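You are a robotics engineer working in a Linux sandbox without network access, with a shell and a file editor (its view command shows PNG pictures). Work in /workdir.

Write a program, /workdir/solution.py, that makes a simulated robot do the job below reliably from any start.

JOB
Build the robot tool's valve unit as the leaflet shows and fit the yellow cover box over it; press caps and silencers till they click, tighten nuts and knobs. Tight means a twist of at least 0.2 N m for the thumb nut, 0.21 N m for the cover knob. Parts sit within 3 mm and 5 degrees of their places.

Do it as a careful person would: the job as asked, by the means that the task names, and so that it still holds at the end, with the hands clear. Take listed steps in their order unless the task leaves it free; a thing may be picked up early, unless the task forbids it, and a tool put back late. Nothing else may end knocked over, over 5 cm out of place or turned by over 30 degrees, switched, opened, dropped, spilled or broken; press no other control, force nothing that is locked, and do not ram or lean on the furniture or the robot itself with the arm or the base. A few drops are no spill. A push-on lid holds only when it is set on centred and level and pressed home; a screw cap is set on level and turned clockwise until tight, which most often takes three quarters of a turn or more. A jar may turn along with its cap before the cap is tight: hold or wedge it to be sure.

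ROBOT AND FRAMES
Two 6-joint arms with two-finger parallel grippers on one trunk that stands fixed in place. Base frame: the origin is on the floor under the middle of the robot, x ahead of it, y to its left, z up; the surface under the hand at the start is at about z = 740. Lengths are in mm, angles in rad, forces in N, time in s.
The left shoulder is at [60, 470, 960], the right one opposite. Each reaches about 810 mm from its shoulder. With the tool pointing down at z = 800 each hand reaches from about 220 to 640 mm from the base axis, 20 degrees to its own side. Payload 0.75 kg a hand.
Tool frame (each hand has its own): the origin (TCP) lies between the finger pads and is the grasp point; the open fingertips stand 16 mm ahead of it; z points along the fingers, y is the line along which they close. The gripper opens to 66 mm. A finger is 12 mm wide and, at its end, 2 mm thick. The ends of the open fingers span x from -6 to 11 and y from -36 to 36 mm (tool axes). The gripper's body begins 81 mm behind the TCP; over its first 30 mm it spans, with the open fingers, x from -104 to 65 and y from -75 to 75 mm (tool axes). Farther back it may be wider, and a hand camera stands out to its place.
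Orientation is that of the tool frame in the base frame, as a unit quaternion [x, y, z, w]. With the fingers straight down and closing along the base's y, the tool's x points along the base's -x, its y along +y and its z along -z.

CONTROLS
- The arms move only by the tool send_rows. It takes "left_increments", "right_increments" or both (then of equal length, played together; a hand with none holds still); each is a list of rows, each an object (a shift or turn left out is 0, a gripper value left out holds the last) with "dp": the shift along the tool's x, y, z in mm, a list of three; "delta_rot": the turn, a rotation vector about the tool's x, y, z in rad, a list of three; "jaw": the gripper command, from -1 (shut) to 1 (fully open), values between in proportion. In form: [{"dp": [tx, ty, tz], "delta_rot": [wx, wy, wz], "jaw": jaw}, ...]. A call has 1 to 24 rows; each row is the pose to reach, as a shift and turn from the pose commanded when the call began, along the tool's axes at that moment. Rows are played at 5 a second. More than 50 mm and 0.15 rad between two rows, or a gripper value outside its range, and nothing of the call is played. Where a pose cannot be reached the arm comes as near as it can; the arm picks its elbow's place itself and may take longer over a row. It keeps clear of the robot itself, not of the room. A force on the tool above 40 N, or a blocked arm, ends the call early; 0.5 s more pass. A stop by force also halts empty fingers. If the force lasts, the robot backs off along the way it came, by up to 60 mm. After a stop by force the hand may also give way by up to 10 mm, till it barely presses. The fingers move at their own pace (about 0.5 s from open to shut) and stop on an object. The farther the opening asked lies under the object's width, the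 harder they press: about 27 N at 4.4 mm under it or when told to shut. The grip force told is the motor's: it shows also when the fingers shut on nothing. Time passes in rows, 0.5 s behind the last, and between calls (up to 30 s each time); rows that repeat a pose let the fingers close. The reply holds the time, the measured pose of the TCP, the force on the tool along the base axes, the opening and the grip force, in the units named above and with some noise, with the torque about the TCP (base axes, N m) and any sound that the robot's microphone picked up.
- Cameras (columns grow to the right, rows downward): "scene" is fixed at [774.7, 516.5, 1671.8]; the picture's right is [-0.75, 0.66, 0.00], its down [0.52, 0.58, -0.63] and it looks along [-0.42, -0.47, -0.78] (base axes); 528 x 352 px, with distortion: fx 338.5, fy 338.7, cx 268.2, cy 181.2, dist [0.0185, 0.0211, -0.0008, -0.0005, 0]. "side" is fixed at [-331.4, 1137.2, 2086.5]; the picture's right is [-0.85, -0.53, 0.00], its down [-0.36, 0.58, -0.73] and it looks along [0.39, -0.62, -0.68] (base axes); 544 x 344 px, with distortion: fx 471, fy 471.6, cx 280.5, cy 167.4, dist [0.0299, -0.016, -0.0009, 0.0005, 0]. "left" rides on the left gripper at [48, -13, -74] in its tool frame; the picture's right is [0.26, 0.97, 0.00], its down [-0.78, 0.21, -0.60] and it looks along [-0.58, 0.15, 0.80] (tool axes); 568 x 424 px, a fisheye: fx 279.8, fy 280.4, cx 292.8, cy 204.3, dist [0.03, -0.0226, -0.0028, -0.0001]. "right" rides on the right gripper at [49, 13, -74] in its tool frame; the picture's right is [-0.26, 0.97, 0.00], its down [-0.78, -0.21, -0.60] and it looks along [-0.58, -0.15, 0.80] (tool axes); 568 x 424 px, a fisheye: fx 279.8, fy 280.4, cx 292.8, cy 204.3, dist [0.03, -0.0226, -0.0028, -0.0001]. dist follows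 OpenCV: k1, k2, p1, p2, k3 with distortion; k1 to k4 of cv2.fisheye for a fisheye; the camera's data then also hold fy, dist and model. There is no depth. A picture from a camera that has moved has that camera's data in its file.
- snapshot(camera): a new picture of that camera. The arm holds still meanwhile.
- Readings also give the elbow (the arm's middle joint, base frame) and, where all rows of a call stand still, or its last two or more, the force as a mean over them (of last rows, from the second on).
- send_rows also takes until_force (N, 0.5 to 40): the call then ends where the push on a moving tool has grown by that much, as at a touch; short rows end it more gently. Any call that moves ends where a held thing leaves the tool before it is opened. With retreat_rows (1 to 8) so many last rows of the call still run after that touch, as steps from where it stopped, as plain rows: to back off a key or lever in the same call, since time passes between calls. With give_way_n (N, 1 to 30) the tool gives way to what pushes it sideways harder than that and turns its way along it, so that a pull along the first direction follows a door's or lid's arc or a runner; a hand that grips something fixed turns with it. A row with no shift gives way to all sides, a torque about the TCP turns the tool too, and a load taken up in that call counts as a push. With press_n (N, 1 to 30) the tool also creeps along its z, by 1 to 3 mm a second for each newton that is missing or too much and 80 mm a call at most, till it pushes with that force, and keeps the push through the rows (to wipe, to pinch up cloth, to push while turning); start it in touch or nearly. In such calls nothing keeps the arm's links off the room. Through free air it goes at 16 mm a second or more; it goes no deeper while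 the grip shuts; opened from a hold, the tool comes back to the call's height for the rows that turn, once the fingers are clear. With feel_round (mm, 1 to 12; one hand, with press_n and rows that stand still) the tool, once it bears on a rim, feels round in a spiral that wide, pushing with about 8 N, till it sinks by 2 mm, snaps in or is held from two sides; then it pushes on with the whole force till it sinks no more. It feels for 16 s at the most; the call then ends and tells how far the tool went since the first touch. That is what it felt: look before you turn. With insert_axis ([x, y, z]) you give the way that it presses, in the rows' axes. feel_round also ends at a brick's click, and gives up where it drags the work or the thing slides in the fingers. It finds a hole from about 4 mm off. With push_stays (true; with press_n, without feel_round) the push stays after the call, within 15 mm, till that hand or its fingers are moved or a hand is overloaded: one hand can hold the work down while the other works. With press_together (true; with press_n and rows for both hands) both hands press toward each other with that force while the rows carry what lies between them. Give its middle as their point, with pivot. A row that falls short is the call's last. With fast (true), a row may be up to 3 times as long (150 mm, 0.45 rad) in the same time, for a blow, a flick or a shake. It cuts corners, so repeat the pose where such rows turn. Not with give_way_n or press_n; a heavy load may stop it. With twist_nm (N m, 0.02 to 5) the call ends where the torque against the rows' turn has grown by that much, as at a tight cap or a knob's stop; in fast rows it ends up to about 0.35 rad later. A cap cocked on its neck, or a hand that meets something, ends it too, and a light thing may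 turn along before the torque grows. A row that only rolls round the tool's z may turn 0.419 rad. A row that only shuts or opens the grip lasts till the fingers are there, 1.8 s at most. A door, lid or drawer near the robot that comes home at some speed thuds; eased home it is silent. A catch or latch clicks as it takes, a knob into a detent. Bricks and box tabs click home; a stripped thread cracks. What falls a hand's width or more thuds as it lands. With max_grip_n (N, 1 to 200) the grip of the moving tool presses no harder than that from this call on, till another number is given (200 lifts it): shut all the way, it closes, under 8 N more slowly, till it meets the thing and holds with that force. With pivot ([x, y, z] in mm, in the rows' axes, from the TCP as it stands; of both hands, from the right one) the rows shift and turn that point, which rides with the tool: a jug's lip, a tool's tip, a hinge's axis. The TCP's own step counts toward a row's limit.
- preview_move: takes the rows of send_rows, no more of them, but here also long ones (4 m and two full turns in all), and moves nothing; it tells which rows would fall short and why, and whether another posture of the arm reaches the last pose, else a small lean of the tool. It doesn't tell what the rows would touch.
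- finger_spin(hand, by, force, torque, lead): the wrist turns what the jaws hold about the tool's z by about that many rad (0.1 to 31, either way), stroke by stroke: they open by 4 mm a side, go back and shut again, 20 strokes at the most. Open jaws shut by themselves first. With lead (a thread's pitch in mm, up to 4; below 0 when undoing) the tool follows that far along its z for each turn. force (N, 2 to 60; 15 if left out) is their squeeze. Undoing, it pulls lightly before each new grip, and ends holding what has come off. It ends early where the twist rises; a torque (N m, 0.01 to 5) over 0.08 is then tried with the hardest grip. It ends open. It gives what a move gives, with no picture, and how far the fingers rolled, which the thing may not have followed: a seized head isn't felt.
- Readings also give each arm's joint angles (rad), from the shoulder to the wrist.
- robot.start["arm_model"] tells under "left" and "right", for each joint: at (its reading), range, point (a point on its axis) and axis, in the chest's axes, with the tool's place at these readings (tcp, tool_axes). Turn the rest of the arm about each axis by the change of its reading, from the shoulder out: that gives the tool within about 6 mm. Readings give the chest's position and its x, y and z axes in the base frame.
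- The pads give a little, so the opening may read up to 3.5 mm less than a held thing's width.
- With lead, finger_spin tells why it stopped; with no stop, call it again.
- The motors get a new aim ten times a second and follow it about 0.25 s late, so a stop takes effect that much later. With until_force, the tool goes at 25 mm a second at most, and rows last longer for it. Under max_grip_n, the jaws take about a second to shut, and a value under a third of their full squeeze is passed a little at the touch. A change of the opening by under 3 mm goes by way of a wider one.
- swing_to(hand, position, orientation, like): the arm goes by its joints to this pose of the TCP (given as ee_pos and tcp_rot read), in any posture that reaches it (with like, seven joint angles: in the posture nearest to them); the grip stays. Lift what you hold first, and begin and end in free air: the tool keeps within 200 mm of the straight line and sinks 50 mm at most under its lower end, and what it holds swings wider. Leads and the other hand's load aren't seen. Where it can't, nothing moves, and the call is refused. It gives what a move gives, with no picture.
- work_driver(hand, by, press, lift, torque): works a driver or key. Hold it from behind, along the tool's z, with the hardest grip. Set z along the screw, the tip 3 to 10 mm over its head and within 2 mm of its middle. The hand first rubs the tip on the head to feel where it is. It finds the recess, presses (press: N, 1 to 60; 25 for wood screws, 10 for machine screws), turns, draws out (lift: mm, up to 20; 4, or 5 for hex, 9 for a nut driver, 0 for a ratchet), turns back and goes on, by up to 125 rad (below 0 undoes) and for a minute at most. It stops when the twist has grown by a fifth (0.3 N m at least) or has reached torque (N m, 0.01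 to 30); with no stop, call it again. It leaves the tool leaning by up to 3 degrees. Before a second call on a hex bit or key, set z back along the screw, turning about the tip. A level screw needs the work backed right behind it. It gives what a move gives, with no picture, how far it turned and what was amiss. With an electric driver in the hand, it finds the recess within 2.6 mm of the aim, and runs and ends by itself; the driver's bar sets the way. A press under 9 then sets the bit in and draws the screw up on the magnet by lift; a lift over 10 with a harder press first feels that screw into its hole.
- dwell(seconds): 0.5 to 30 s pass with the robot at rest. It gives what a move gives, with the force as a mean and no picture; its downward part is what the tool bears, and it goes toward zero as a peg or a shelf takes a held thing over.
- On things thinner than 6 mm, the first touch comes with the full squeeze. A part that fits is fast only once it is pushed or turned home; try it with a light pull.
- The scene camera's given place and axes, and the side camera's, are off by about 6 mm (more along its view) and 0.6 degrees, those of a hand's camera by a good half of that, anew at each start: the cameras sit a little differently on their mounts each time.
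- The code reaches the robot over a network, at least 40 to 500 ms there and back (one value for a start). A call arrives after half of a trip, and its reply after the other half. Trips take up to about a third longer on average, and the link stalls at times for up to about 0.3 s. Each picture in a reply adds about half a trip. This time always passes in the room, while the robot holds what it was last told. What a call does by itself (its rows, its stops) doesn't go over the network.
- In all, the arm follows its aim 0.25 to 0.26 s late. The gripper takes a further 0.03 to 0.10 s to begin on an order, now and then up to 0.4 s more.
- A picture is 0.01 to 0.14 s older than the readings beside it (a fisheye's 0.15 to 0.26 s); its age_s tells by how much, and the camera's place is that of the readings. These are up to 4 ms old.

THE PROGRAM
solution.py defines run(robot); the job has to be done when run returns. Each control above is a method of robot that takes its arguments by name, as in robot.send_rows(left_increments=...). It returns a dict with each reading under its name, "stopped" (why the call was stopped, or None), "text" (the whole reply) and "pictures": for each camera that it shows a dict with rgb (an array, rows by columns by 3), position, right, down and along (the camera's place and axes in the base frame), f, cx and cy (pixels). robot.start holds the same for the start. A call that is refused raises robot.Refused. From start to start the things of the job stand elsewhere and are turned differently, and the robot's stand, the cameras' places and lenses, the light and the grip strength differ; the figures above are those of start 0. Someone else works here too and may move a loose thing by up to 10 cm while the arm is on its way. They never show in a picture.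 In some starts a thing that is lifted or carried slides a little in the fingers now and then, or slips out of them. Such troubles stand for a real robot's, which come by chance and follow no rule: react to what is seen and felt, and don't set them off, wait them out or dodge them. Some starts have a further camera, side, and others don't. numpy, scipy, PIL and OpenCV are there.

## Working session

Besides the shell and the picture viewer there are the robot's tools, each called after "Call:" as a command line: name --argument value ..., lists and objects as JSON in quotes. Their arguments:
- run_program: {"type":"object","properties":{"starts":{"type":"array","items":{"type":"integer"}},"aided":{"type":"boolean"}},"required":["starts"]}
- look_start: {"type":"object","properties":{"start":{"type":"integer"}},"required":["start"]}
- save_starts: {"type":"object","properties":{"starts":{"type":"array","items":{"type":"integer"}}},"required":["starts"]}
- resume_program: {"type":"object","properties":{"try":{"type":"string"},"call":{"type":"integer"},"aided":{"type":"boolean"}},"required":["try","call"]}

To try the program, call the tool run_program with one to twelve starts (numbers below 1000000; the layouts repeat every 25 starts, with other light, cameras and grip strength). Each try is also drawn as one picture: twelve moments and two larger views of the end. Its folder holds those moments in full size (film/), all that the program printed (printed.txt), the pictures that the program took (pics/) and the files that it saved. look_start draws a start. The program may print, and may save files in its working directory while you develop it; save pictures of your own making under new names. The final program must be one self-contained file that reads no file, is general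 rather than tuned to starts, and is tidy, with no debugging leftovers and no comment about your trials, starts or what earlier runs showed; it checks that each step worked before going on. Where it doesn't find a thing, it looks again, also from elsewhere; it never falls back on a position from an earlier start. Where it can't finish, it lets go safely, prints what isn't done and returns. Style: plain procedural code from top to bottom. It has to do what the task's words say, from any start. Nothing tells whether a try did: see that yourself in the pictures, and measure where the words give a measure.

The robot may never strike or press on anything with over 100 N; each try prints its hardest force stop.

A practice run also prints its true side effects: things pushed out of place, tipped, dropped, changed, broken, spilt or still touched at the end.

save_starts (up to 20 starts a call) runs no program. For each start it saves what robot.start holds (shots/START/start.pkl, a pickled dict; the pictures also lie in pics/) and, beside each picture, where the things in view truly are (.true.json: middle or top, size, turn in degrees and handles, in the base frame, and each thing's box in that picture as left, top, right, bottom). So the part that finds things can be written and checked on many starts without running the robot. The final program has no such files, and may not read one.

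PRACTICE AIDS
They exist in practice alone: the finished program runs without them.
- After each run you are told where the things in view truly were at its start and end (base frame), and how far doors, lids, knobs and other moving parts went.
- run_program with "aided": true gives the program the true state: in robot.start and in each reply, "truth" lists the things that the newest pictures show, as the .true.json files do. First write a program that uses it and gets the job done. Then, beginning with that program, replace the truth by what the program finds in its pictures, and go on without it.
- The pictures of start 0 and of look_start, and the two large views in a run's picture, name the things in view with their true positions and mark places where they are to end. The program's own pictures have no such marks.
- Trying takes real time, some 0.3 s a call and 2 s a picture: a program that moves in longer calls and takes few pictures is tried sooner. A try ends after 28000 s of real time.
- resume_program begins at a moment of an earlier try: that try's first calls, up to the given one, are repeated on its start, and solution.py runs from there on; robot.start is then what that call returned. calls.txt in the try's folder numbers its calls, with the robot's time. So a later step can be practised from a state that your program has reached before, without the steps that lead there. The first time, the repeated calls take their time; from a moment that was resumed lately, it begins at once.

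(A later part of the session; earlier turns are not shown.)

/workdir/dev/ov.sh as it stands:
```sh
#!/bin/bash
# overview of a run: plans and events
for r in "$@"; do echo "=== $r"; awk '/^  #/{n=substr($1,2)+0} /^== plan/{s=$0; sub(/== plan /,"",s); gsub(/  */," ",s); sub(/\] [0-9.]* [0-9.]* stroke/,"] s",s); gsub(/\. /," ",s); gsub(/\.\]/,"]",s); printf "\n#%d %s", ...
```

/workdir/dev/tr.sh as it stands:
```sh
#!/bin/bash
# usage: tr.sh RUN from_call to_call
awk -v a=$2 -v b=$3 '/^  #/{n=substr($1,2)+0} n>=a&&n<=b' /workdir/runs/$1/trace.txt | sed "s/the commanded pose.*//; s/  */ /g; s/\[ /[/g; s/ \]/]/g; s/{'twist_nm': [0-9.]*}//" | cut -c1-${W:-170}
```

Call:
run_program --starts '[300,301,302,303,304,306,308,313,314,316,318,323]'

```text
start 300: the program ran to its end; ended at 1814 s after 732 calls; force stops 0; side effects: none; picture: runs/021_start300/film.png
truly, at the start (base frame, mm): air valve middle [545.0, -11.0, 774.0], turned -130.0 degrees; solenoid coil middle [209.0, 3.0, 752.0], turned 105.0 degrees; air valve middle [367.0, 374.0, 774.0], turned -144.0 degrees; solenoid coil middle [223.0, 234.0, 752.0], turned -164.0 degrees; air valve middle [613.0, 276.0, 774.0], turned 99.0 degrees; solenoid coil middle [343.0, 482.0, 752.0], turned -179.0 degrees; blanking block middle [569.0, 144.0, 758.0], turned 178.0 degrees; clamp bar middle [283.0, 192.0, 756.0], turned -97.0 degrees; yellow cover middle [327.0, -505.0, 815.0], turned -174.0 degrees; coil cap middle [366.0, 122.0, 746.0], turned 164.0 degrees; coil cap middle [220.0, -119.0, 746.0], turned -138.0 degrees; coil cap middle [217.0, -56.0, 746.0], turned -119.0 degrees; thumb nut middle [264.0, 43.0, 747.0], turned 176.0 degrees; exhaust silencer middle [312.0, 346.0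, 759.0], turned 125.0 degrees; cover knob middle [510.0, -334.0, 749.0], turned 81.0 degrees; thumb nut middle [426.0, -303.0, 747.0], turned -157.0 degrees
truly, at the end (base frame, mm): air valve middle [382.0, -34.0, 814.0], turned -90.0 degrees; solenoid coil middle [395.0, -34.0, 828.0], turned -146.0 degrees; air valve middle [382.0, -2.0, 814.0], turned -90.0 degrees; solenoid coil middle [396.0, -98.0, 828.0], turned -29.0 degrees; air valve middle [382.0, -98.0, 814.0], turned -90.0 degrees; solenoid coil middle [396.0, -3.0, 828.0], turned 74.0 degrees; blanking block middle [382.0, -66.0, 798.0], turned 90.0 degrees; clamp bar middle [367.0, -49.0, 820.0], turned 90.0 degrees; yellow cover middle [395.0, -52.0, 827.0], turned -90.0 degrees; coil cap middle [395.0, -2.0, 846.0], turned 149.0 degrees; coil cap middle [395.0, -34.0, 846.0], turned 102.0 degrees; coil cap middle [395.0, -98.0, 846.0], turned -73.0 degrees; thumb nut middle [366.0, 26.0, 831.0], turned -159.0 degrees; exhaust silencer middle [433.0, -82.0, 797.0], turned 50.0 degrees; cover knob middle [425.0, 45.0, 869.0], turned 155.0 degrees; thumb nut middle [366.0, -126.0, 831.0], turned -29.0 degrees

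start 301: the program ran to its end; ended at 955 s after 441 calls; force stops 6, the hardest at 40 N; side effects: cover box is still touched; cover box does not stay where it was left; picture: runs/021_start301/film.png
truly, at the start (base frame, mm): air valve middle [416.0, 479.0, 774.0], turned -70.0 degrees; solenoid coil middle [627.0, 370.0, 752.0], turned -122.0 degrees; air valve middle [408.0, 415.0, 774.0], turned -93.0 degrees; solenoid coil middle [453.0, 351.0, 752.0], turned 12.0 degrees; air valve middle [633.0, 502.0, 774.0], turned 5.0 degrees; solenoid coil middle [610.0, 235.0, 752.0], turned -13.0 degrees; blanking block middle [624.0, 141.0, 758.0], turned -58.0 degrees; clamp bar middle [305.0, 309.0, 756.0], turned -118.0 degrees; yellow cover middle [531.0, -329.0, 815.0], turned -58.0 degrees; coil cap middle [286.0, 157.0, 746.0], turned 48.0 degrees; coil cap middle [416.0, 587.0, 746.0], turned -135.0 degrees; coil cap middle [350.0, 427.0, 746.0], turned 148.0 degrees; thumb nut middle [287.0, -44.0, 747.0], turned -35.0 degrees; exhaust silencer middle [566.0, 6.0, 759.0], turned 102.0 degrees; cover knob middle [439.0, -78.0, 749.0], turned -157.0 degrees; thumb nut middle [273.0, 56.0, 747.0], turned -72.0 degrees
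truly, at the end (base frame, mm): air valve middle [432.0, 148.0, 814.0], turned -90.0 degrees; solenoid coil middle [445.0, 116.0, 828.0], turned 175.0 degrees; air valve middle [432.0, 116.0, 814.0], turned -90.0 degrees; solenoid coil middle [445.0, 148.0, 828.0], turned -19.0 degrees; air valve middle [432.0, 52.0, 814.0], turned -90.0 degrees; solenoid coil middle [445.0, 52.0, 828.0], turned 34.0 degrees; blanking block middle [432.0, 84.0, 798.0], turned -89.0 degrees; clamp bar middle [416.0, 101.0, 820.0], turned 90.0 degrees; yellow cover middle [263.0, -151.0, 843.0], turned -89.0 degrees; coil cap middle [445.0, 52.0, 846.0], turned 63.0 degrees; coil cap middle [445.0, 148.0, 846.0], turned 165.0 degrees; coil cap middle [445.0, 116.0, 846.0], turned 118.0 degrees; thumb nut middle [416.0, 24.0, 831.0], turned 113.0 degrees; exhaust silencer middle [483.0, 68.0, 797.0], turned 146.0 degrees; cover knob middle [439.0, -78.0, 749.0], turned -157.0 degrees; thumb nut middle [416.0, 176.0, 831.0], turned 29.0 degrees
Not done: the cover and all that follows it.

start 302: the program ran to its end; ended at 878 s after 389 calls; force stops 0; side effects: none; picture: runs/021_start302/film.png
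truly, at the start (base frame, mm): air valve middle [504.0, 524.0, 774.0], turned 139.0 degrees; solenoid coil middle [674.0, 412.0, 752.0], turned -154.0 degrees; air valve middle [585.0, 309.0, 774.0], turned -48.0 degrees; solenoid coil middle [353.0, 312.0, 752.0], turned -48.0 degrees; air valve middle [581.0, 118.0, 774.0], turned -173.0 degrees; solenoid coil middle [680.0, 324.0, 752.0], turned 166.0 degrees; blanking block middle [414.0, 248.0, 758.0], turned -13.0 degrees; clamp bar middle [240.0, 310.0, 756.0], turned -90.0 degrees; yellow cover middle [376.0, -347.0, 815.0], turned 148.0 degrees; coil cap middle [572.0, 202.0, 746.0], turned -73.0 degrees; coil cap middle [291.0, 389.0, 746.0], turned 144.0 degrees; coil cap middle [224.0, 181.0, 746.0], turned -161.0 degrees; thumb nut middle [525.0, 74.0, 747.0], turned -132.0 degrees; exhaust silencer middle [524.0, -4.0, 759.0], turned -179.0 degrees; cover knob middle [228.0, -56.0, 749.0], turned 20.0 degrees; thumb nut middle [205.0, -161.0, 747.0], turned -166.0 degrees
truly, at the end (base frame, mm): air valve middle [382.0, 66.0, 814.0], turned -90.0 degrees; solenoid coil middle [674.0, 412.0, 752.0], turned -154.0 degrees; air valve middle [382.0, 98.0, 814.0], turned -90.0 degrees; solenoid coil middle [396.0, 99.0, 828.0], turned -65.0 degrees; air valve middle [382.0, 2.0, 814.0], turned -89.0 degrees; solenoid coil middle [395.0, 66.0, 828.0], turned 106.0 degrees; blanking block middle [382.0, 34.0, 798.0], turned -90.0 degrees; clamp bar middle [366.0, 51.0, 820.0], turned 90.0 degrees; yellow cover middle [376.0, -347.0, 815.0], turned 148.0 degrees; coil cap middle [572.0, 202.0, 746.0], turned -73.0 degrees; coil cap middle [291.0, 389.0, 746.0], turned 144.0 degrees; coil cap middle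 [224.0, 181.0, 746.0], turned -161.0 degrees; thumb nut middle [366.0, 126.0, 831.0], turned 9.0 degrees; exhaust silencer middle [433.0, 18.0, 797.0], turned 152.0 degrees; cover knob middle [228.0, -56.0, 749.0], turned 20.0 degrees; thumb nut middle [366.0, -26.0, 831.0], turned 26.0 degrees
Not done: the coil and all that follows it.

start 303: the program ran to its end; ended at 1686 s after 754 calls; force stops 4, the hardest at 41 N; side effects: none; picture: runs/021_start303/film.png
truly, at the start (base frame, mm): air valve middle [433.0, 296.0, 760.0], turned -169.0 degrees; solenoid coil middle [758.0, 259.0, 752.0], turned 19.0 degrees; air valve middle [619.0, 220.0, 751.0], turned -69.0 degrees; solenoid coil middle [406.0, 268.0, 752.0], turned 13.0 degrees; air valve middle [301.0, 433.0, 774.0], turned 130.0 degrees; solenoid coil middle [584.0, 40.0, 752.0], turned 64.0 degrees; blanking block middle [425.0, 191.0, 758.0], turned -30.0 degrees; clamp bar middle [335.0, 287.0, 756.0], turned -81.0 degrees; yellow cover middle [407.0, -297.0, 815.0], turned 176.0 degrees; coil cap middle [427.0, 395.0, 746.0], turned 16.0 degrees; coil cap middle [243.0, 313.0, 746.0], turned -106.0 degrees; coil cap middle [259.0, 13.0, 746.0], turned -99.0 degrees; thumb nut middle [252.0, -116.0, 747.0], turned 107.0 degrees; exhaust silencer middle [614.0, -48.0, 759.0], turned -122.0 degrees; cover knob middle [512.0, -176.0, 749.0], turned -58.0 degrees; thumb nut middle [618.0, -97.0, 747.0], turned 88.0 degrees
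truly, at the end (base frame, mm): air valve middle [432.0, 16.0, 814.0], turned -90.0 degrees; solenoid coil middle [445.0, -48.0, 828.0], turned -43.0 degrees; air valve middle [432.0, -48.0, 814.0], turned -90.0 degrees; solenoid coil middle [445.0, 48.0, 828.0], turned -6.0 degrees; air valve middle [432.0, 48.0, 814.0], turned -90.0 degrees; solenoid coil middle [445.0, 16.0, 828.0], turned 35.0 degrees; blanking block middle [432.0, -16.0, 798.0], turned -90.0 degrees; clamp bar middle [416.0, 1.0, 820.0], turned 90.0 degrees; yellow cover middle [445.0, -1.0, 827.0], turned -90.0 degrees; coil cap middle [445.0, 48.0, 846.0], turned -14.0 degrees; coil cap middle [445.0, -48.0, 846.0], turned 42.0 degrees; coil cap middle [445.0, 16.0, 846.0], turned -53.0 degrees; thumb nut middle [416.0, 76.0, 831.0], turned 135.0 degrees; exhaust silencer middle [483.0, -32.0, 797.0], turned -152.0 degrees; cover knob middle [475.0, 95.0, 869.0], turned -107.0 degrees; exhaust silencer middle [483.0, 32.0, 797.0], turned 26.0 degrees
Not done: a thumb nut is not tight.

start 304: the program ran to its end; ended at 1635 s after 753 calls; force stops 1, the hardest at 40 N; side effects: none; picture: runs/021_start304/film.png
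truly, at the start (base frame, mm): air valve middle [311.0, 398.0, 774.0], turned 161.0 degrees; solenoid coil middle [277.0, 258.0, 752.0], turned 85.0 degrees; air valve middle [725.0, 194.0, 774.0], turned -22.0 degrees; solenoid coil middle [406.0, 504.0, 752.0], turned -8.0 degrees; air valve middle [584.0, 44.0, 751.0], turned 17.0 degrees; solenoid coil middle [600.0, 135.0, 752.0], turned -60.0 degrees; blanking block middle [329.0, 218.0, 758.0], turned -153.0 degrees; clamp bar middle [398.0, 293.0, 756.0], turned -88.0 degrees; yellow cover middle [403.0, -350.0, 815.0], turned 4.0 degrees; coil cap middle [447.0, 170.0, 746.0], turned 157.0 degrees; coil cap middle [291.0, 56.0, 746.0], turned 118.0 degrees; coil cap middle [290.0, -28.0, 746.0], turned -130.0 degrees; thumb nut middle [239.0, -6.0, 747.0], turned 90.0 degrees; exhaust silencer middle [607.0, 254.0, 759.0], turned 179.0 degrees; cover knob middle [447.0, -210.0, 749.0], turned -15.0 degrees; thumb nut middle [614.0, -75.0, 747.0], turned 97.0 degrees
truly, at the end (base frame, mm): air valve middle [432.0, 48.0, 814.0], turned -90.0 degrees; solenoid coil middle [445.0, 48.0, 828.0], turned 84.0 degrees; air valve middle [432.0, 16.0, 814.0], turned -90.0 degrees; solenoid coil middle [444.0, 17.0, 828.0], turned -67.0 degrees; air valve middle [432.0, -48.0, 814.0], turned -90.0 degrees; solenoid coil middle [445.0, -48.0, 828.0], turned -87.0 degrees; blanking block middle [432.0, -16.0, 798.0], turned -90.0 degrees; clamp bar middle [416.0, 1.0, 820.0], turned 90.0 degrees; yellow cover middle [445.0, -1.0, 827.0], turned -90.0 degrees; coil cap middle [445.0, 16.0, 846.0], turned 142.0 degrees; coil cap middle [445.0, 48.0, 846.0], turned 133.0 degrees; coil cap middle [445.0, -48.0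, 846.0], turned -145.0 degrees; thumb nut middle [416.0, 76.0, 831.0], turned -75.0 degrees; exhaust silencer middle [483.0, 32.0, 797.0], turned -165.0 degrees; cover knob middle [475.0, 95.0, 869.0], turned -44.0 degrees; thumb nut middle [416.0, -76.0, 831.0], turned 128.0 degrees

start 306: the program ran to its end; ended at 1116 s after 518 calls; force stops 8, the hardest at 40 N; side effects: cover box is still touched; cover box does not stay where it was left; picture: runs/021_start306/film.png
truly, at the start (base frame, mm): air valve middle [628.0, 277.0, 774.0], turned -44.0 degrees; solenoid coil middle [431.0, 493.0, 752.0], turned -3.0 degrees; air valve middle [339.0, 526.0, 774.0], turned 122.0 degrees; solenoid coil middle [397.0, 293.0, 752.0], turned -112.0 degrees; air valve middle [380.0, 380.0, 774.0], turned 40.0 degrees; solenoid coil middle [271.0, 37.0, 752.0], turned -118.0 degrees; blanking block middle [685.0, 486.0, 758.0], turned 21.0 degrees; clamp bar middle [257.0, 338.0, 756.0], turned -78.0 degrees; yellow cover middle [467.0, -334.0, 815.0], turned -35.0 degrees; coil cap middle [317.0, 363.0, 746.0], turned -83.0 degrees; coil cap middle [443.0, -67.0, 746.0], turned -34.0 degrees; coil cap middle [228.0, 137.0, 746.0], turned 29.0 degrees; thumb nut middle [343.0, -86.0, 747.0], turned 75.0 degrees; exhaust silencer middle [609.0, 357.0, 759.0], turned -46.0 degrees; cover knob middle [264.0, -31.0, 749.0], turned 16.0 degrees; thumb nut middle [584.0, 164.0, 747.0], turned -175.0 degrees
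truly, at the end (base frame, mm): air valve middle [432.0, 52.0, 814.0], turned -90.0 degrees; solenoid coil middle [445.0, 116.0, 828.0], turned -64.0 degrees; air valve middle [432.0, 116.0, 814.0], turned -90.0 degrees; solenoid coil middle [446.0, 147.0, 828.0], turned -126.0 degrees; air valve middle [432.0, 147.0, 814.0], turned -90.0 degrees; solenoid coil middle [446.0, 52.0, 828.0], turned -54.0 degrees; blanking block middle [432.0, 84.0, 798.0], turned -90.0 degrees; clamp bar middle [416.0, 100.0, 820.0], turned 90.0 degrees; yellow cover middle [262.0, -140.0, 835.0], turned -90.0 degrees; coil cap middle [445.0, 147.0, 846.0], turned -98.0 degrees; coil cap middle [445.0, 51.0, 846.0], turned -19.0 degrees; coil cap middle [445.0, 116.0, 846.0], turned 70.0 degrees; thumb nut middle [416.0, 24.0, 831.0], turned 151.0 degrees; exhaust silencer middle [483.0, 132.0, 797.0], turned -75.0 degrees; cover knob middle [250.0, 77.0, 749.0], turned 48.0 degrees; thumb nut middle [416.0, 176.0, 831.0], turned -135.0 degrees
Not done: the cover and all that follows it.

start 308: the program ran to its end; ended at 1843 s after 916 calls; force stops 1, the hardest at 40 N; side effects: none; picture: runs/021_start308/film.png
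truly, at the start (base frame, mm): air valve middle [419.0, 134.0, 774.0], turned 121.0 degrees; solenoid coil middle [288.0, 248.0, 752.0], turned -69.0 degrees; air valve middle [617.0, -63.0, 774.0], turned 84.0 degrees; solenoid coil middle [610.0, 94.0, 752.0], turned -95.0 degrees; air valve middle [734.0, 311.0, 774.0], turned 15.0 degrees; solenoid coil middle [302.0, 309.0, 752.0], turned -35.0 degrees; blanking block middle [362.0, 253.0, 758.0], turned 117.0 degrees; clamp bar middle [292.0, 122.0, 756.0], turned -108.0 degrees; yellow cover middle [525.0, -433.0, 815.0], turned -165.0 degrees; coil cap middle [636.0, 166.0, 746.0], turned 123.0 degrees; coil cap middle [447.0, 363.0, 746.0], turned 118.0 degrees; coil cap middle [358.0, 135.0, 746.0], turned 54.0 degrees; thumb nut middle [270.0, -166.0, 747.0], turned 56.0 degrees; exhaust silencer middle [431.0, 207.0, 759.0], turned 141.0 degrees; cover knob middle [611.0, 4.0, 749.0], turned -126.0 degrees; thumb nut middle [556.0, -224.0, 747.0], turned 176.0 degrees
truly, at the end (base frame, mm): air valve middle [432.0, -2.0, 814.0], turned -90.0 degrees; solenoid coil middle [445.0, -2.0, 828.0], turned -100.0 degrees; air valve middle [432.0, -99.0, 814.0], turned -90.0 degrees; solenoid coil middle [445.0, -98.0, 828.0], turned -126.0 degrees; air valve middle [432.0, -34.0, 814.0], turned -90.0 degrees; solenoid coil middle [444.0, -34.0, 828.0], turned -35.0 degrees; blanking block middle [432.0, -66.0, 798.0], turned -91.0 degrees; clamp bar middle [416.0, -50.0, 820.0], turned -90.0 degrees; yellow cover middle [445.0, -52.0, 827.0], turned -90.0 degrees; coil cap middle [445.0, -98.0, 846.0], turned 94.0 degrees; coil cap middle [445.0, -2.0, 846.0], turned 88.0 degrees; coil cap middle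 [445.0, -34.0, 846.0], turned 39.0 degrees; thumb nut middle [416.0, 26.0, 831.0], turned 11.0 degrees; exhaust silencer middle [483.0, -18.0, 797.0], turned 125.0 degrees; cover knob middle [475.0, 45.0, 869.0], turned -164.0 degrees; thumb nut middle [416.0, -126.0, 831.0], turned -119.0 degrees

start 313: the program ran to its end; ended at 1681 s after 773 calls; force stops 3, the hardest at 40 N; side effects: none; picture: runs/021_start313/film.png
truly, at the start (base frame, mm): air valve middle [692.0, 478.0, 774.0], turned 8.0 degrees; solenoid coil middle [450.0, 456.0, 752.0], turned 101.0 degrees; air valve middle [643.0, 140.0, 774.0], turned 104.0 degrees; solenoid coil middle [452.0, 381.0, 752.0], turned 28.0 degrees; air valve middle [289.0, 236.0, 774.0], turned 11.0 degrees; solenoid coil middle [316.0, 153.0, 752.0], turned -173.0 degrees; blanking block middle [658.0, 284.0, 758.0], turned 146.0 degrees; clamp bar middle [341.0, 383.0, 756.0], turned -90.0 degrees; yellow cover middle [494.0, -295.0, 815.0], turned -176.0 degrees; coil cap middle [389.0, 443.0, 746.0], turned -73.0 degrees; coil cap middle [302.0, 295.0, 746.0], turned -100.0 degrees; coil cap middle [648.0, 412.0, 746.0], turned 72.0 degrees; thumb nut middle [371.0, -77.0, 747.0], turned -154.0 degrees; exhaust silencer middle [663.0, 221.0, 759.0], turned -137.0 degrees; cover knob middle [619.0, -77.0, 749.0], turned 142.0 degrees; thumb nut middle [486.0, -164.0, 747.0], turned -70.0 degrees
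truly, at the end (base frame, mm): air valve middle [482.0, 116.0, 814.0], turned -90.0 degrees; solenoid coil middle [495.0, 148.0, 828.0], turned 56.0 degrees; air valve middle [482.0, 52.0, 814.0], turned -90.0 degrees; solenoid coil middle [494.0, 116.0, 828.0], turned -32.0 degrees; air valve middle [482.0, 148.0, 814.0], turned -90.0 degrees; solenoid coil middle [495.0, 52.0, 828.0], turned -128.0 degrees; blanking block middle [482.0, 84.0, 798.0], turned 90.0 degrees; clamp bar middle [466.0, 101.0, 820.0], turned 90.0 degrees; yellow cover middle [494.0, 101.0, 827.0], turned -90.0 degrees; coil cap middle [495.0, 148.0, 846.0], turned -98.0 degrees; coil cap middle [494.0, 52.0, 847.0], turned -112.0 degrees; coil cap middle [495.0, 116.0, 846.0], turned 11.0 degrees; thumb nut middle [466.0, 176.0, 831.0], turned 171.0 degrees; exhaust silencer middle [533.0, 68.0, 797.0], turned -152.0 degrees; cover knob middle [525.0, 5.0, 876.0], turned 146.0 degrees; thumb nut middle [466.0, 24.0, 831.0], turned 38.0 degrees
Not done: the knob and all that follows it.

start 314: the program ran to its end; ended at 1645 s after 691 calls; force stops 0; side effects: none; picture: runs/021_start314/film.png
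truly, at the start (base frame, mm): air valve middle [491.0, 484.0, 774.0], turned 141.0 degrees; solenoid coil middle [376.0, 335.0, 752.0], turned -40.0 degrees; air valve middle [255.0, 417.0, 774.0], turned -158.0 degrees; solenoid coil middle [306.0, 419.0, 752.0], turned -78.0 degrees; air valve middle [638.0, 232.0, 774.0], turned -24.0 degrees; solenoid coil middle [366.0, 423.0, 752.0], turned -32.0 degrees; blanking block middle [413.0, 218.0, 758.0], turned -52.0 degrees; clamp bar middle [277.0, 264.0, 756.0], turned -80.0 degrees; yellow cover middle [464.0, -409.0, 815.0], turned -34.0 degrees; coil cap middle [353.0, 180.0, 746.0], turned 133.0 degrees; coil cap middle [445.0, 294.0, 746.0], turned -40.0 degrees; coil cap middle [568.0, 127.0, 746.0], turned 64.0 degrees; thumb nut middle [290.0, 53.0, 747.0], turned 112.0 degrees; exhaust silencer middle [555.0, 497.0, 759.0], turned -173.0 degrees; cover knob middle [577.0, -120.0, 749.0], turned 110.0 degrees; thumb nut middle [330.0, -252.0, 747.0], turned 170.0 degrees
truly, at the end (base frame, mm): air valve middle [432.0, 16.0, 814.0], turned -90.0 degrees; solenoid coil middle [445.0, 16.0, 828.0], turned -70.0 degrees; air valve middle [432.0, 48.0, 814.0], turned -90.0 degrees; solenoid coil middle [445.0, 47.0, 828.0], turned -110.0 degrees; air valve middle [432.0, -48.0, 814.0], turned -90.0 degrees; solenoid coil middle [445.0, -48.0, 828.0], turned -39.0 degrees; blanking block middle [432.0, -16.0, 798.0], turned -90.0 degrees; clamp bar middle [417.0, -1.0, 820.0], turned 90.0 degrees; yellow cover middle [445.0, -1.0, 827.0], turned -90.0 degrees; coil cap middle [445.0, 48.0, 846.0], turned 132.0 degrees; coil cap middle [445.0, 16.0, 846.0], turned -71.0 degrees; coil cap middle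 [445.0, -48.0, 846.0], turned 29.0 degrees; thumb nut middle [416.0, 76.0, 831.0], turned -177.0 degrees; exhaust silencer middle [483.0, 32.0, 797.0], turned 172.0 degrees; cover knob middle [475.0, -95.0, 869.0], turned 105.0 degrees; thumb nut middle [416.0, -76.0, 831.0], turned -28.0 degrees

start 316: the program ran to its end; ended at 1879 s after 777 calls; force stops 1, the hardest at 40 N; side effects: none; picture: runs/021_start316/film.png
truly, at the start (base frame, mm): air valve middle [365.0, 357.0, 774.0], turned -180.0 degrees; solenoid coil middle [243.0, 402.0, 752.0], turned -101.0 degrees; air valve middle [595.0, 104.0, 774.0], turned 97.0 degrees; solenoid coil middle [319.0, 451.0, 752.0], turned -131.0 degrees; air valve middle [644.0, 306.0, 774.0], turned 11.0 degrees; solenoid coil middle [265.0, 118.0, 752.0], turned -90.0 degrees; blanking block middle [417.0, 278.0, 758.0], turned -157.0 degrees; clamp bar middle [283.0, 264.0, 756.0], turned -100.0 degrees; yellow cover middle [505.0, -454.0, 815.0], turned 128.0 degrees; coil cap middle [447.0, 193.0, 746.0], turned 131.0 degrees; coil cap middle [400.0, 433.0, 746.0], turned 5.0 degrees; coil cap middle [233.0, 2.0, 746.0], turned 177.0 degrees; thumb nut middle [439.0, -230.0, 747.0], turned -140.0 degrees; exhaust silencer middle [604.0, 250.0, 759.0], turned 20.0 degrees; cover knob middle [597.0, 34.0, 749.0], turned 158.0 degrees; thumb nut middle [342.0, -193.0, 747.0], turned 171.0 degrees
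truly, at the end (base frame, mm): air valve middle [432.0, 48.0, 814.0], turned -89.0 degrees; solenoid coil middle [446.0, -47.0, 828.0], turned -38.0 degrees; air valve middle [432.0, -48.0, 814.0], turned -90.0 degrees; solenoid coil middle [445.0, 16.0, 828.0], turned -161.0 degrees; air valve middle [432.0, 16.0, 814.0], turned -90.0 degrees; solenoid coil middle [446.0, 48.0, 828.0], turned -72.0 degrees; blanking block middle [432.0, -16.0, 798.0], turned 90.0 degrees; clamp bar middle [416.0, 1.0, 820.0], turned 90.0 degrees; yellow cover middle [445.0, -1.0, 827.0], turned -90.0 degrees; coil cap middle [445.0, 48.0, 846.0], turned 114.0 degrees; coil cap middle [445.0, 16.0, 846.0], turned -39.0 degrees; coil cap middle [445.0, -48.0, 846.0], turned 71.0 degrees; thumb nut middle [416.0, 76.0, 831.0], turned 80.0 degrees; exhaust silencer middle [483.0, -32.0, 797.0], turned -19.0 degrees; cover knob middle [475.0, 95.0, 869.0], turned -162.0 degrees; thumb nut middle [416.0, -76.0, 831.0], turned -96.0 degrees

start 318: the program ran to its end; ended at 1178 s after 526 calls; force stops 7, the hardest at 40 N; side effects: cover box is still touched; picture: runs/021_start318/film.png
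truly, at the start (base frame, mm): air valve middle [498.0, 580.0, 751.0], turned 113.0 degrees; solenoid coil middle [417.0, 511.0, 752.0], turned -24.0 degrees; air valve middle [417.0, 302.0, 774.0], turned 97.0 degrees; solenoid coil middle [428.0, 362.0, 752.0], turned 106.0 degrees; air valve middle [648.0, 274.0, 774.0], turned 161.0 degrees; solenoid coil middle [403.0, 426.0, 752.0], turned -13.0 degrees; blanking block middle [686.0, 415.0, 758.0], turned -157.0 degrees; clamp bar middle [329.0, 351.0, 756.0], turned -92.0 degrees; yellow cover middle [437.0, -313.0, 815.0], turned -134.0 degrees; coil cap middle [640.0, 331.0, 746.0], turned 81.0 degrees; coil cap middle [234.0, 277.0, 746.0], turned -161.0 degrees; coil cap middle [619.0, 140.0, 746.0], turned 72.0 degrees; thumb nut middle [271.0, 216.0, 747.0], turned 68.0 degrees; exhaust silencer middle [562.0, 49.0, 759.0], turned -171.0 degrees; cover knob middle [366.0, -121.0, 749.0], turned -24.0 degrees; thumb nut middle [236.0, 155.0, 747.0], turned -91.0 degrees
truly, at the end (base frame, mm): air valve middle [432.0, 51.0, 814.0], turned -90.0 degrees; solenoid coil middle [445.0, 52.0, 828.0], turned -23.0 degrees; air valve middle [432.0, 148.0, 814.0], turned -90.0 degrees; solenoid coil middle [445.0, 148.0, 828.0], turned 69.0 degrees; air valve middle [432.0, 116.0, 814.0], turned -90.0 degrees; solenoid coil middle [445.0, 116.0, 828.0], turned -75.0 degrees; blanking block middle [432.0, 84.0, 798.0], turned 90.0 degrees; clamp bar middle [416.0, 99.0, 820.0], turned 90.0 degrees; yellow cover middle [266.0, -149.0, 822.0], turned -88.0 degrees; coil cap middle [445.0, 116.0, 846.0], turned 37.0 degrees; coil cap middle [445.0, 148.0, 846.0], turned -100.0 degrees; coil cap middle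 [445.0, 51.0, 846.0], turned 56.0 degrees; thumb nut middle [416.0, 176.0, 831.0], turned -171.0 degrees; exhaust silencer middle [483.0, 68.0, 797.0], turned -170.0 degrees; cover knob middle [247.0, 78.0, 749.0], turned 47.0 degrees; thumb nut middle [416.0, 24.0, 831.0], turned 82.0 degrees
Not done: the cover and all that follows it.

start 323: the program ran to its end; ended at 1669 s after 808 calls; force stops 0; side effects: none; picture: runs/021_start323/film.png
truly, at the start (base frame, mm): air valve middle [606.0, 361.0, 751.0], turned -130.0 degrees; solenoid coil middle [631.0, 103.0, 752.0], turned 92.0 degrees; air valve middle [621.0, 198.0, 774.0], turned -44.0 degrees; solenoid coil middle [321.0, 273.0, 752.0], turned -95.0 degrees; air valve middle [386.0, 337.0, 774.0], turned -18.0 degrees; solenoid coil middle [352.0, 160.0, 752.0], turned -154.0 degrees; blanking block middle [414.0, 80.0, 758.0], turned 99.0 degrees; clamp bar middle [263.0, 182.0, 756.0], turned -86.0 degrees; yellow cover middle [581.0, -493.0, 815.0], turned -54.0 degrees; coil cap middle [355.0, 64.0, 746.0], turned -143.0 degrees; coil cap middle [233.0, 37.0, 746.0], turned -37.0 degrees; coil cap middle [290.0, -166.0, 746.0], turned 142.0 degrees; thumb nut middle [245.0, -132.0, 747.0], turned 174.0 degrees; exhaust silencer middle [286.0, 5.0, 759.0], turned 119.0 degrees; cover knob middle [502.0, -305.0, 749.0], turned 102.0 degrees; thumb nut middle [348.0, -396.0, 747.0], turned 90.0 degrees
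truly, at the end (base frame, mm): air valve middle [432.0, -148.0, 814.0], turned -90.0 degrees; solenoid coil middle [444.0, -148.0, 828.0], turned 76.0 degrees; air valve middle [432.0, -84.0, 814.0], turned -90.0 degrees; solenoid coil middle [445.0, -84.0, 828.0], turned -80.0 degrees; air valve middle [432.0, -52.0, 814.0], turned -91.0 degrees; solenoid coil middle [446.0, -52.0, 828.0], turned -119.0 degrees; blanking block middle [432.0, -116.0, 798.0], turned 90.0 degrees; clamp bar middle [416.0, -100.0, 820.0], turned -90.0 degrees; yellow cover middle [445.0, -101.0, 827.0], turned -90.0 degrees; coil cap middle [445.0, -149.0, 846.0], turned -143.0 degrees; coil cap middle [445.0, -84.0, 846.0], turned -67.0 degrees; coil cap middle [445.0, -52.0, 846.0], turned 127.0 degrees; thumb nut middle [416.0, -176.0, 831.0], turned -104.0 degrees; exhaust silencer middle [483.0, -68.0, 797.0], turned 105.0 degrees; cover knob middle [475.0, -5.0, 869.0], turned 130.0 degrees; thumb nut middle [416.0, -24.0, 831.0], turned -6.0 degrees
```

```bash
cd /workdir; G="cover|knob" W=330 dev/ov.sh 021_start301 021_start306 021_start318 021_start313; G="coil" dev/ov.sh 021_start302;  G="nut" W=330 dev/ov.sh 021_start303
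```

```text
=== 021_start301
=== 021_start306
=== 021_start318
=== 021_start313
=== 021_start302
#352 coil left cost 0.7 final w 26 tilt 0>0 [354 313 740] [396 99 816] s 0
#368 coil left cost 2.2 final w 26 tilt 24>24 [682 326 740] [396 67 816] s 0
=== 021_start303
#221 thumb nut left cost 3.5 final w 26 tilt 16>16 [ 248 -116 740] [411 76 824] s 315 pull0.9 1.7 2.6 3.5 4.4 5.2 5.4
#278 thumb nut right cost 7.1 final w 26 tilt 24>24 [613 -96 740] [411 -76 824] s 210 pull0.2 1.2 1.8 2.3 2.9 3.5 4.1 4.7 5.3 5.8 STOP 6.3 STOP STOP 6.7 STOP 7.2 STOP 7.6 7.9 STOP 6.2 6.3T 6.4T STOP 8.3 STOP 8.7 STOP 9.2 STOP STOP 9.4
```

```bash
cd /workdir && sed -i 's/grep -i "/grep -iE "/' dev/ov.sh && G="cover|knob" W=330 dev/ov.sh 021_start301 021_start306 021_start318 021_start313 021_start300 021_start304 021_start308 021_start314 021_start316 021_start323 021_start303; grep -c "^part " runs/021_*/trace.txt; grep -h "^part coil" runs/021_start302/trace.txt
```

```text
=== 021_start301
#412 cover right cost 13.7 REGRIP w 11 tilt 0>0 [ 534 -331 740] [ 270 -170 740] s 0
#426 cover left cost 8.3 final w 11 tilt 50>50 [ 270 -170 740] [448 97 752] s 0 STOP STOP STOP no
#437 cover left cost 15.5 REGRIP w 11.5 tilt 50>50 [ 270 -171 740] [ 270 -170 740] s 0 STOP STOP no STOP no
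#440 cover left cost 5.6 final w 11.5 tilt 50>50 [ 270 -171 740] [448 97 752] s 0 no
#440 cover left cost 5.6 final w 11.5 tilt 50>50 [ 270 -171 740] [448 97 752] s 0 no
#440 cover left cost 5.6 final w 11.5 tilt 50>50 [ 270 -171 740] [448 97 752] s 0 no
#440 cover left cost 5.6 final w 11.5 tilt 50>50 [ 270 -171 740] [448 97 752] s 0 no
#440 cover left cost 5.6 final w 11.5 tilt 50>50 [ 270 -171 740] [448 97 752] s 0 no
#440 cover left cost 5.6 final w 11.5 tilt 50>50 [ 270 -171 740] [448 97 752] s 0 no no
=== 021_start306
#474 knob right cost 7.9 REGRIP w 29 tilt 8>8 [266 -30 740] [250 80 740] s 0
#486 cover right cost 12.6 REGRIP w 11 tilt 0>0 [ 468 -332 740] [ 270 -160 740] s 0
#501 cover left cost 7.5 final w 11 tilt 45>45 [ 270 -160 740] [446 101 752] s 0 STOP STOP STOP no
#514 cover left cost 14.6 REGRIP w 11.4 tilt 45>45 [ 271 -162 740] [ 270 -160 740] s 0 STOP STOP no STOP no
#517 cover left cost 4.6 final w 11.4 tilt 45>45 [ 271 -162 740] [446 101 752] s 0 no
#517 cover left cost 4.6 final w 11.4 tilt 45>45 [ 271 -162 740] [446 101 752] s 0 no
#517 cover left cost 4.6 final w 11.4 tilt 45>45 [ 271 -162 740] [446 101 752] s 0 no
#517 cover left cost 4.6 final w 11.4 tilt 45>45 [ 271 -162 740] [446 101 752] s 0 no
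#517 cover left cost 4.6 final w 11.4 tilt 45>45 [ 271 -162 740] [446 101 752] s 0 no
#517 cover left cost 4.6 final w 11.4 tilt 45>45 [ 271 -162 740] [446 101 752] s 0 no no
=== 021_start318
#462 knob right cost 8.4 REGRIP w 29 tilt 8>8 [ 383 -117 740] [260 80 740] s 0
#477 knob left cost 13.3 REGRIP w 29 tilt 50>50 [674 59 740] [260 210 740] s 0
#494 cover right cost 12.9 REGRIP w 11 tilt 0>0 [ 453 -313 740] [ 280 -160 740] s 0
#509 cover left cost 7.7 final w 11 tilt 45>45 [ 280 -160 740] [460 102 752] s 0 STOP STOP STOP STOP
#522 cover left cost 14.9 REGRIP w 11.6 tilt 45>45 [ 285 -165 740] [ 280 -160 740] s 0 STOP STOP no STOP no
#525 cover left cost 4.8 final w 11.6 tilt 45>45 [ 285 -165 740] [460 102 752] s 0 no
#525 cover left cost 4.8 final w 11.6 tilt 45>45 [ 285 -165 740] [460 102 752] s 0 no
#525 cover left cost 4.8 final w 11.6 tilt 45>45 [ 285 -165 740] [460 102 752] s 0 no
#525 cover left cost 4.8 final w 11.6 tilt 45>45 [ 285 -165 740] [460 102 752] s 0 no
#525 cover left cost 4.8 final w 11.6 tilt 45>45 [ 285 -165 740] [460 102 752] s 0 no
#525 cover left cost 4.8 final w 11.6 tilt 45>45 [ 285 -165 740] [460 102 752] s 0 no no
=== 021_start313
#597 knob left cost 20.7 REGRIP w 29 tilt 41>41 [649 55 740] [310 230 740] s 0
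#613 cover right cost 11.3 REGRIP w 11 tilt 0>0 [ 494 -292 740] [270 -40 740] s 0
#627 cover left cost 6.2 final w 11 tilt 33>33 [270 -40 740] [494 102 752] s 0 m4.0 m2.3
#657 knob left cost 2.3 final w 29 tilt 0>0 [310 230 740] [524 197 860] s 300 pull1.3 2.1 3.1 4.2 5.2 6.2 7.3 7.7T 7.8T
#738 knob right cost 11.6 final w 29 tilt 35>35 [618 -74 740] [524 7 860] s 90 STOP pull0.2 STOP STOP
#764 knob right cost 17.1 REGRIP w 28.6 tilt 36>36 [524 9 884] [330 -70 740] s 0 STOP SLIPPED LOST
=== 021_start300
#531 cover right cost 3.0 final w 11 tilt 30>30 [ 329 -505 740] [397 -50 752] s 0 m2.9 m1.7
#560 knob right cost 8.6 REGRIP w 29 tilt 0>0 [ 512 -334 740] [230 0 740] s 0
#579 knob left cost 3.2 final w 29 tilt 0>0 [230 0 740] [427 45 860] s 315 pull0.3 2.2 3.3 4.4 5.5 6.6 7.6T 7.6T
#658 knob right cost 2.8 final w 29 tilt 8>8 [ 222 -215 740] [ 427 -145 860] s 315 pull0.3 2.2 3.3 4.4 5.5 6.6 7.7 7.9T 8.0T
=== 021_start304
#550 knob right cost 8.4 REGRIP w 29 tilt 0>0 [ 454 -208 740] [250 10 740] s 0
#564 cover right cost 13.6 REGRIP w 11 tilt 0>0 [ 412 -348 740] [ 490 -280 740] s 0
#578 cover right cost 8.2 final w 11 tilt 42>42 [ 490 -280 740] [452 2 752] s 0 m4.8 m4.4 m1.1
#603 knob left cost 2.7 final w 29 tilt 0>0 [250 10 740] [482 97 860] s 300 pull1.3 2.1 3.1 4.2 5.2 6.2 7.3 7.6T 7.7T
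#684 knob right cost 3.2 final w 29 tilt 0>0 [ 304 -188 740] [482 -93 860] s 315 pull1.3 2.2 3.3 4.4 5.5 6.6 7.6T 7.7T
=== 021_start308
#87 knob right cost 18.1 REGRIP w 29 tilt 27>27 [555 1 740] [ 280 -100 740] s 0
#648 knob left cost 19.2 REGRIP w 29 tilt 46>46 [612 3 740] [390 150 740] s 0
#667 cover right cost 6.0 final w 11 tilt 35>35 [ 526 -434 740] [446 -50 752] s 0 m3.5 m1.2
#695 knob left cost 6.7 final w 29 tilt 16>16 [390 150 740] [476 45 860] s 120 pull0.3 0.8 1.2 1.7 2.1 2.5 2.9 3.3 3.7 4.2 4.6 5.0 5.4 5.8 6.3 6.7 7.1 7.5 7.7T 7.8T
#846 knob right cost 2.7 final w 29 tilt 0>0 [ 280 -100 740] [ 475 -145 860] s 300 pull0.3 2.1 3.1 4.2 5.2 6.2 7.3 7.7T 7.7T
=== 021_start314
#466 knob left cost 11.8 REGRIP w 29 tilt 40>40 [600 27 740] [240 120 740] s 0
#482 cover right cost 13.2 REGRIP w 11 tilt 0>0 [ 463 -408 740] [ 430 -280 740] s 0
#496 cover right cost 7.5 final w 11 tilt 37>37 [ 430 -280 740] [444 1 752] s 0 m7.5 m1.7
#516 knob left cost 2.8 final w 29 tilt 0>0 [240 120 740] [474 96 860] s 300 pull0.1 2.1 3.1 4.2 5.2 6.2 7.3 7.7T 7.8T
#591 knob right cost 7.0 final w 29 tilt 24>24 [ 576 -119 740] [474 -94 860] s 180 pull1.0 1.3 1.9 2.5 3.1 3.8 4.4 5.0 5.6 6.3 6.9 7.5 7.6T 7.7T
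=== 021_start316
#568 knob left cost 11.7 REGRIP w 29 tilt 40>40 [600 34 740] [250 130 740] s 0
#584 cover right cost 13.4 REGRIP w 11 tilt 0>0 [ 508 -454 740] [ 420 -290 740] s 0
#598 cover right cost 7.8 final w 11 tilt 37>37 [ 420 -290 740] [448 -0 752] s 0 m6.2 m0.5
#618 knob left cost 2.7 final w 29 tilt 0>0 [250 130 740] [478 95 860] s 300 pull1.4 2.1 3.1 4.2 5.2 6.2 7.3 7.7T 7.7T
#698 knob right cost 3.0 final w 29 tilt 0>0 [ 289 -210 740] [478 -95 860] s 315 pull1.0 2.2 3.3 4.4 5.5 6.6 7.7 7.7T 7.7T
=== 021_start323
#508 cover right cost 8.7 final w 11 tilt 16>16 [ 584 -491 740] [447 -98 752] s 0 m3.0 m1.5
#535 knob right cost 9.2 final w 29 tilt 24>24 [ 505 -303 740] [477 -3 860] s 90 pull-0.2 0.6 0.9 1.2 1.6 1.9 2.2 2.5 2.8 3.1 3.4 3.7 4.1 4.4 4.7 5.0 5.3 5.6 5.9 6.2 6.6 6.9 7.2 7.5 7.6T 7.7T
#736 knob right cost 2.5 final w 29 tilt 8>8 [ 358 -285 740] [ 477 -193 860] s 300 pull-0.0 2.1 3.1 4.2 5.2 6.2 7.3 7.7T 7.8T
=== 021_start303
#545 knob right cost 8.6 REGRIP w 29 tilt 0>0 [ 508 -176 740] [240 0 740] s 0 OOR
#562 cover right cost 12.7 REGRIP w 11 tilt 0>0 [ 402 -296 740] [ 440 -290 740] s 0
#575 cover right cost 7.5 final w 11 tilt 37>37 [ 440 -290 740] [440 0 752] s 0 m6.8 m1.0
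#597 knob left cost 2.5 final w 29 tilt 0>0 [240 0 740] [470 95 860] s 300 OOR OOR pull0.5 2.1 3.1 4.2 5.2 6.2 7.3 7.6T 7.7T
#682 knob right cost 2.9 final w 29 tilt 0>0 [ 265 -172 740] [470 -95 860] s 300 pull0.2 2.1 3.1 4.2 5.2 6.2 7.3 7.7T 7.7T
runs/021_start300/trace.txt:18
runs/021_start301/trace.txt:18
runs/021_start302/trace.txt:18
runs/021_start303/trace.txt:18
runs/021_start304/trace.txt:18
runs/021_start306/trace.txt:18
runs/021_start308/trace.txt:18
runs/021_start313/trace.txt:18
runs/021_start314/trace.txt:18
runs/021_start316/trace.txt:18
runs/021_start318/trace.txt:18
runs/021_start323/trace.txt:18
part coil            [354.2 313.  752. ] yaw 0  mean 1.75 area 2484 [('coil', 2760)]
part coil            [681.9 325.7 752. ] yaw 0  mean 1.43 area 1395 [('coil', 1171)]
part coil            [ 237.6 -281.5  753.3] yaw -105 LYING mean 0.84 area 2034 [('coil', 1657)]
```

```bash
cd /workdir && W=260 dev/tr.sh 021_start301 426 441; cat dev/jl.py
```

```text
 #426 t=917 r 4 let_go/rise [269.8 -167.4 919.] off [0.5 1. -1.1] 0.3 deg F [1. 1. -7.] Tz -0.06 w 27.2 g 0.0 
== plan cover left cost 8.3 final w 11 tilt 50>50 [270. -170. 740.] [448. 97. 752.] 27.0 21.0 stroke 0
 #427 t=923 r 16 travel/travel [289.8 -498.5 1009.6] off [-0.2 1.5 -0.4] 0.3 deg F [8. -1. 1.] Tz 0.0 w 27.2 g 0.1 
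 #428 t=928 l 22 pick/travel [269.9 -29. 1063.4] off [-0.1 0.1 2.5] 0.5 deg F [-6. 11. -3.] Tz -0.05 w 65.6 g 0.1 
 #429 picture 62 left
 fit cover 0.96 135 [-0.17 -1.35 0.45 -0.04 0.04 0.18] [0.28 1.22 0.74 0.31 0.23 0.28]
 support 2.73 6174.0
 #430 t=934 l 24 pick/come_down [270.6 -169.6 997.6] off [0.8 0.7 90.2] 0.6 deg F [1. -3. 5.] Tz -0.13 w 26.9 g 0.1 
 #431 t=936 l 9 pick/come_down [271.3 -169.6 908.6] off [1.4 0.7 1.2] 0.6 deg F [2. -4. 5.] Tz -0.2 w 26.9 g 0.1 
 #432 t=938 l 4 make_move/pick [269.1 -169.8 885.9] off [-0.7 0.5 -0.5] 0.3 deg F [1. -1. 5.] Tz -0.21 w 26.9 g 0.0 
 #433 t=939 l 1 ke_move/pick/set_fingers [269.5 -169.6 885.5] off [-0.4 0.7 -0.9] 0.2 deg F [-4. 8. 3.] Tz 0.16 w 11.5 g 32.9 
 #434 t=940 l 4 pick/rise [267.8 -168.4 890.4] off [-1.7 1.3 -25.1] 2.0 deg F [8. -17. -23.] Tz 0.17 w 11.5 g 33.0 
 #435 t=942 l 22 put/travel [267.6 -165.8 888.2] off [-180.9 -263.8 -158.9] 2.9 deg F [2. -5. -1.] Tz -0.2 w 11.6 g 32.8 stopped in row 2 (left hand): the force on the tool passed its limit at 40 N (the readings are from after the stop); 
 #436 t=943 l 23 put/travel [266.9 -162.5 886.9] off [-181.6 -260.5 -160.2] 4.6 deg F [1. -4. 2.] Tz -0.21 w 11.6 g 33.0 stopped in row 4 (left hand): the force on the tool passed its limit at 40 N (the readings are from after the stop); 
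 #437 t=944 l 20 put/travel [266.6 -159.2 887.] off [-181.9 -257.2 -160.] 6.2 deg F [2. -3. 1.] Tz -0.14 w 11.6 g 32.5 stopped in row 4 (left hand): the force on the tool passed its limit at 40 N (the readings are from after the stop); 
no route [448.48 98. 1047.06]
== plan cover left cost 15.5 REGRIP w 11.5 tilt 50>50 [270. -171. 740.] [270. -170. 740.] 27.5 27.5 stroke 0
 #438 t=948 l 11 put/travel [267.1 -159.8 895.2] off [-2.9 8.7 -16.3] 7.6 deg F [0. -3. 1.] Tz -0.16 w 11.5 g 33.2 stopped in row 5 (left hand): the force on the tool passed its limit at 40 N (the readings are from after the stop); 
 #439 t=950 l 10 put/travel [267.3 -159. 903.7] off [-2.7 9.5 -7.8] 9.5 deg F [1. -4. -0.] Tz -0.17 w 11.5 g 33.2 stopped in row 4 (left hand): the force on the tool passed its limit at 40 N (the readings are from after the stop); 
no route [270. -168.53 911.46]
 #440 t=951 l 10 put/travel [268.4 -159.4 916.3] off [-1.6 9.2 4.9] 10.9 deg F [1. -4. 0.] Tz -0.09 w 11.5 g 33.3 stopped in row 5 (left hand): the force on the tool passed its limit at 40 N (the readings are from after the stop); 
no route [270. -168.53 911.46]
== plan cover left cost 5.6 final w 11.5 tilt 50>50 [270. -171. 740.] [448. 97. 752.] 27.5 21.5 stroke 0
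no route [269.31 -30.62 1060.13]
== plan cover left cost 5.6 final w 11.5 tilt 50>50 [270. -171. 740.] [448. 97. 752.] 27.5 21.5 stroke 0
no route [269.31 -30.62 1060.13]
== plan cover left cost 5.6 final w 11.5 tilt 50>50 [270. -171. 740.] [448. 97. 752.] 27.5 21.5 stroke 0
no route [269.31 -30.62 1060.13]
== plan cover left cost 5.6 final w 11.5 tilt 50>50 [270. -171. 740.] [448. 97. 752.] 27.5 21.5 stroke 0
no route [269.31 -30.62 1060.13]
== plan cover left cost 5.6 final w 11.5 tilt 50>50 [270. -171. 740.] [448. 97. 752.] 27.5 21.5 stroke 0
no route [269.31 -30.62 1060.13]
== plan cover left cost 5.6 final w 11.5 tilt 50>50 [270. -171. 740.] [448. 97. 752.] 27.5 21.5 stroke 0
no route [269.31 -30.62 1060.13]
no route [290. 500. 1010.]
 #441 t=955 r 2 run/travel [291.4 -499.4 1009.2] off [1.4 0.6 -0.8] 0.3 deg F [-7. 2. -3.] Tz -0.01 w 66.0 g 0.1 
import pickle,sys,glob,numpy as np
np.set_printoptions(precision=1,suppress=True,linewidth=200,sign=' ',floatmode='fixed')
run=sys.argv[1]; a,b=map(int,sys.argv[2].split('-'))
f=max(glob.glob(f'/workdir/runs/{run}/c/*.pkl'),key=lambda p:int(p.split('/')[-1][:-4]))
log=pickle.load(open(f,'rb'))['log']; last=None
F=lambda v:' '.join('%6.1f'%x for x in v*1000)
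for n,h,q,c,g,_,force,tq in log:
    if a<=n<=b: print(n,h[0],'moved',F(q-last) if last is not None else '','| err',F(q-g),'| cmd-q',F(c-q))
    last=q
```

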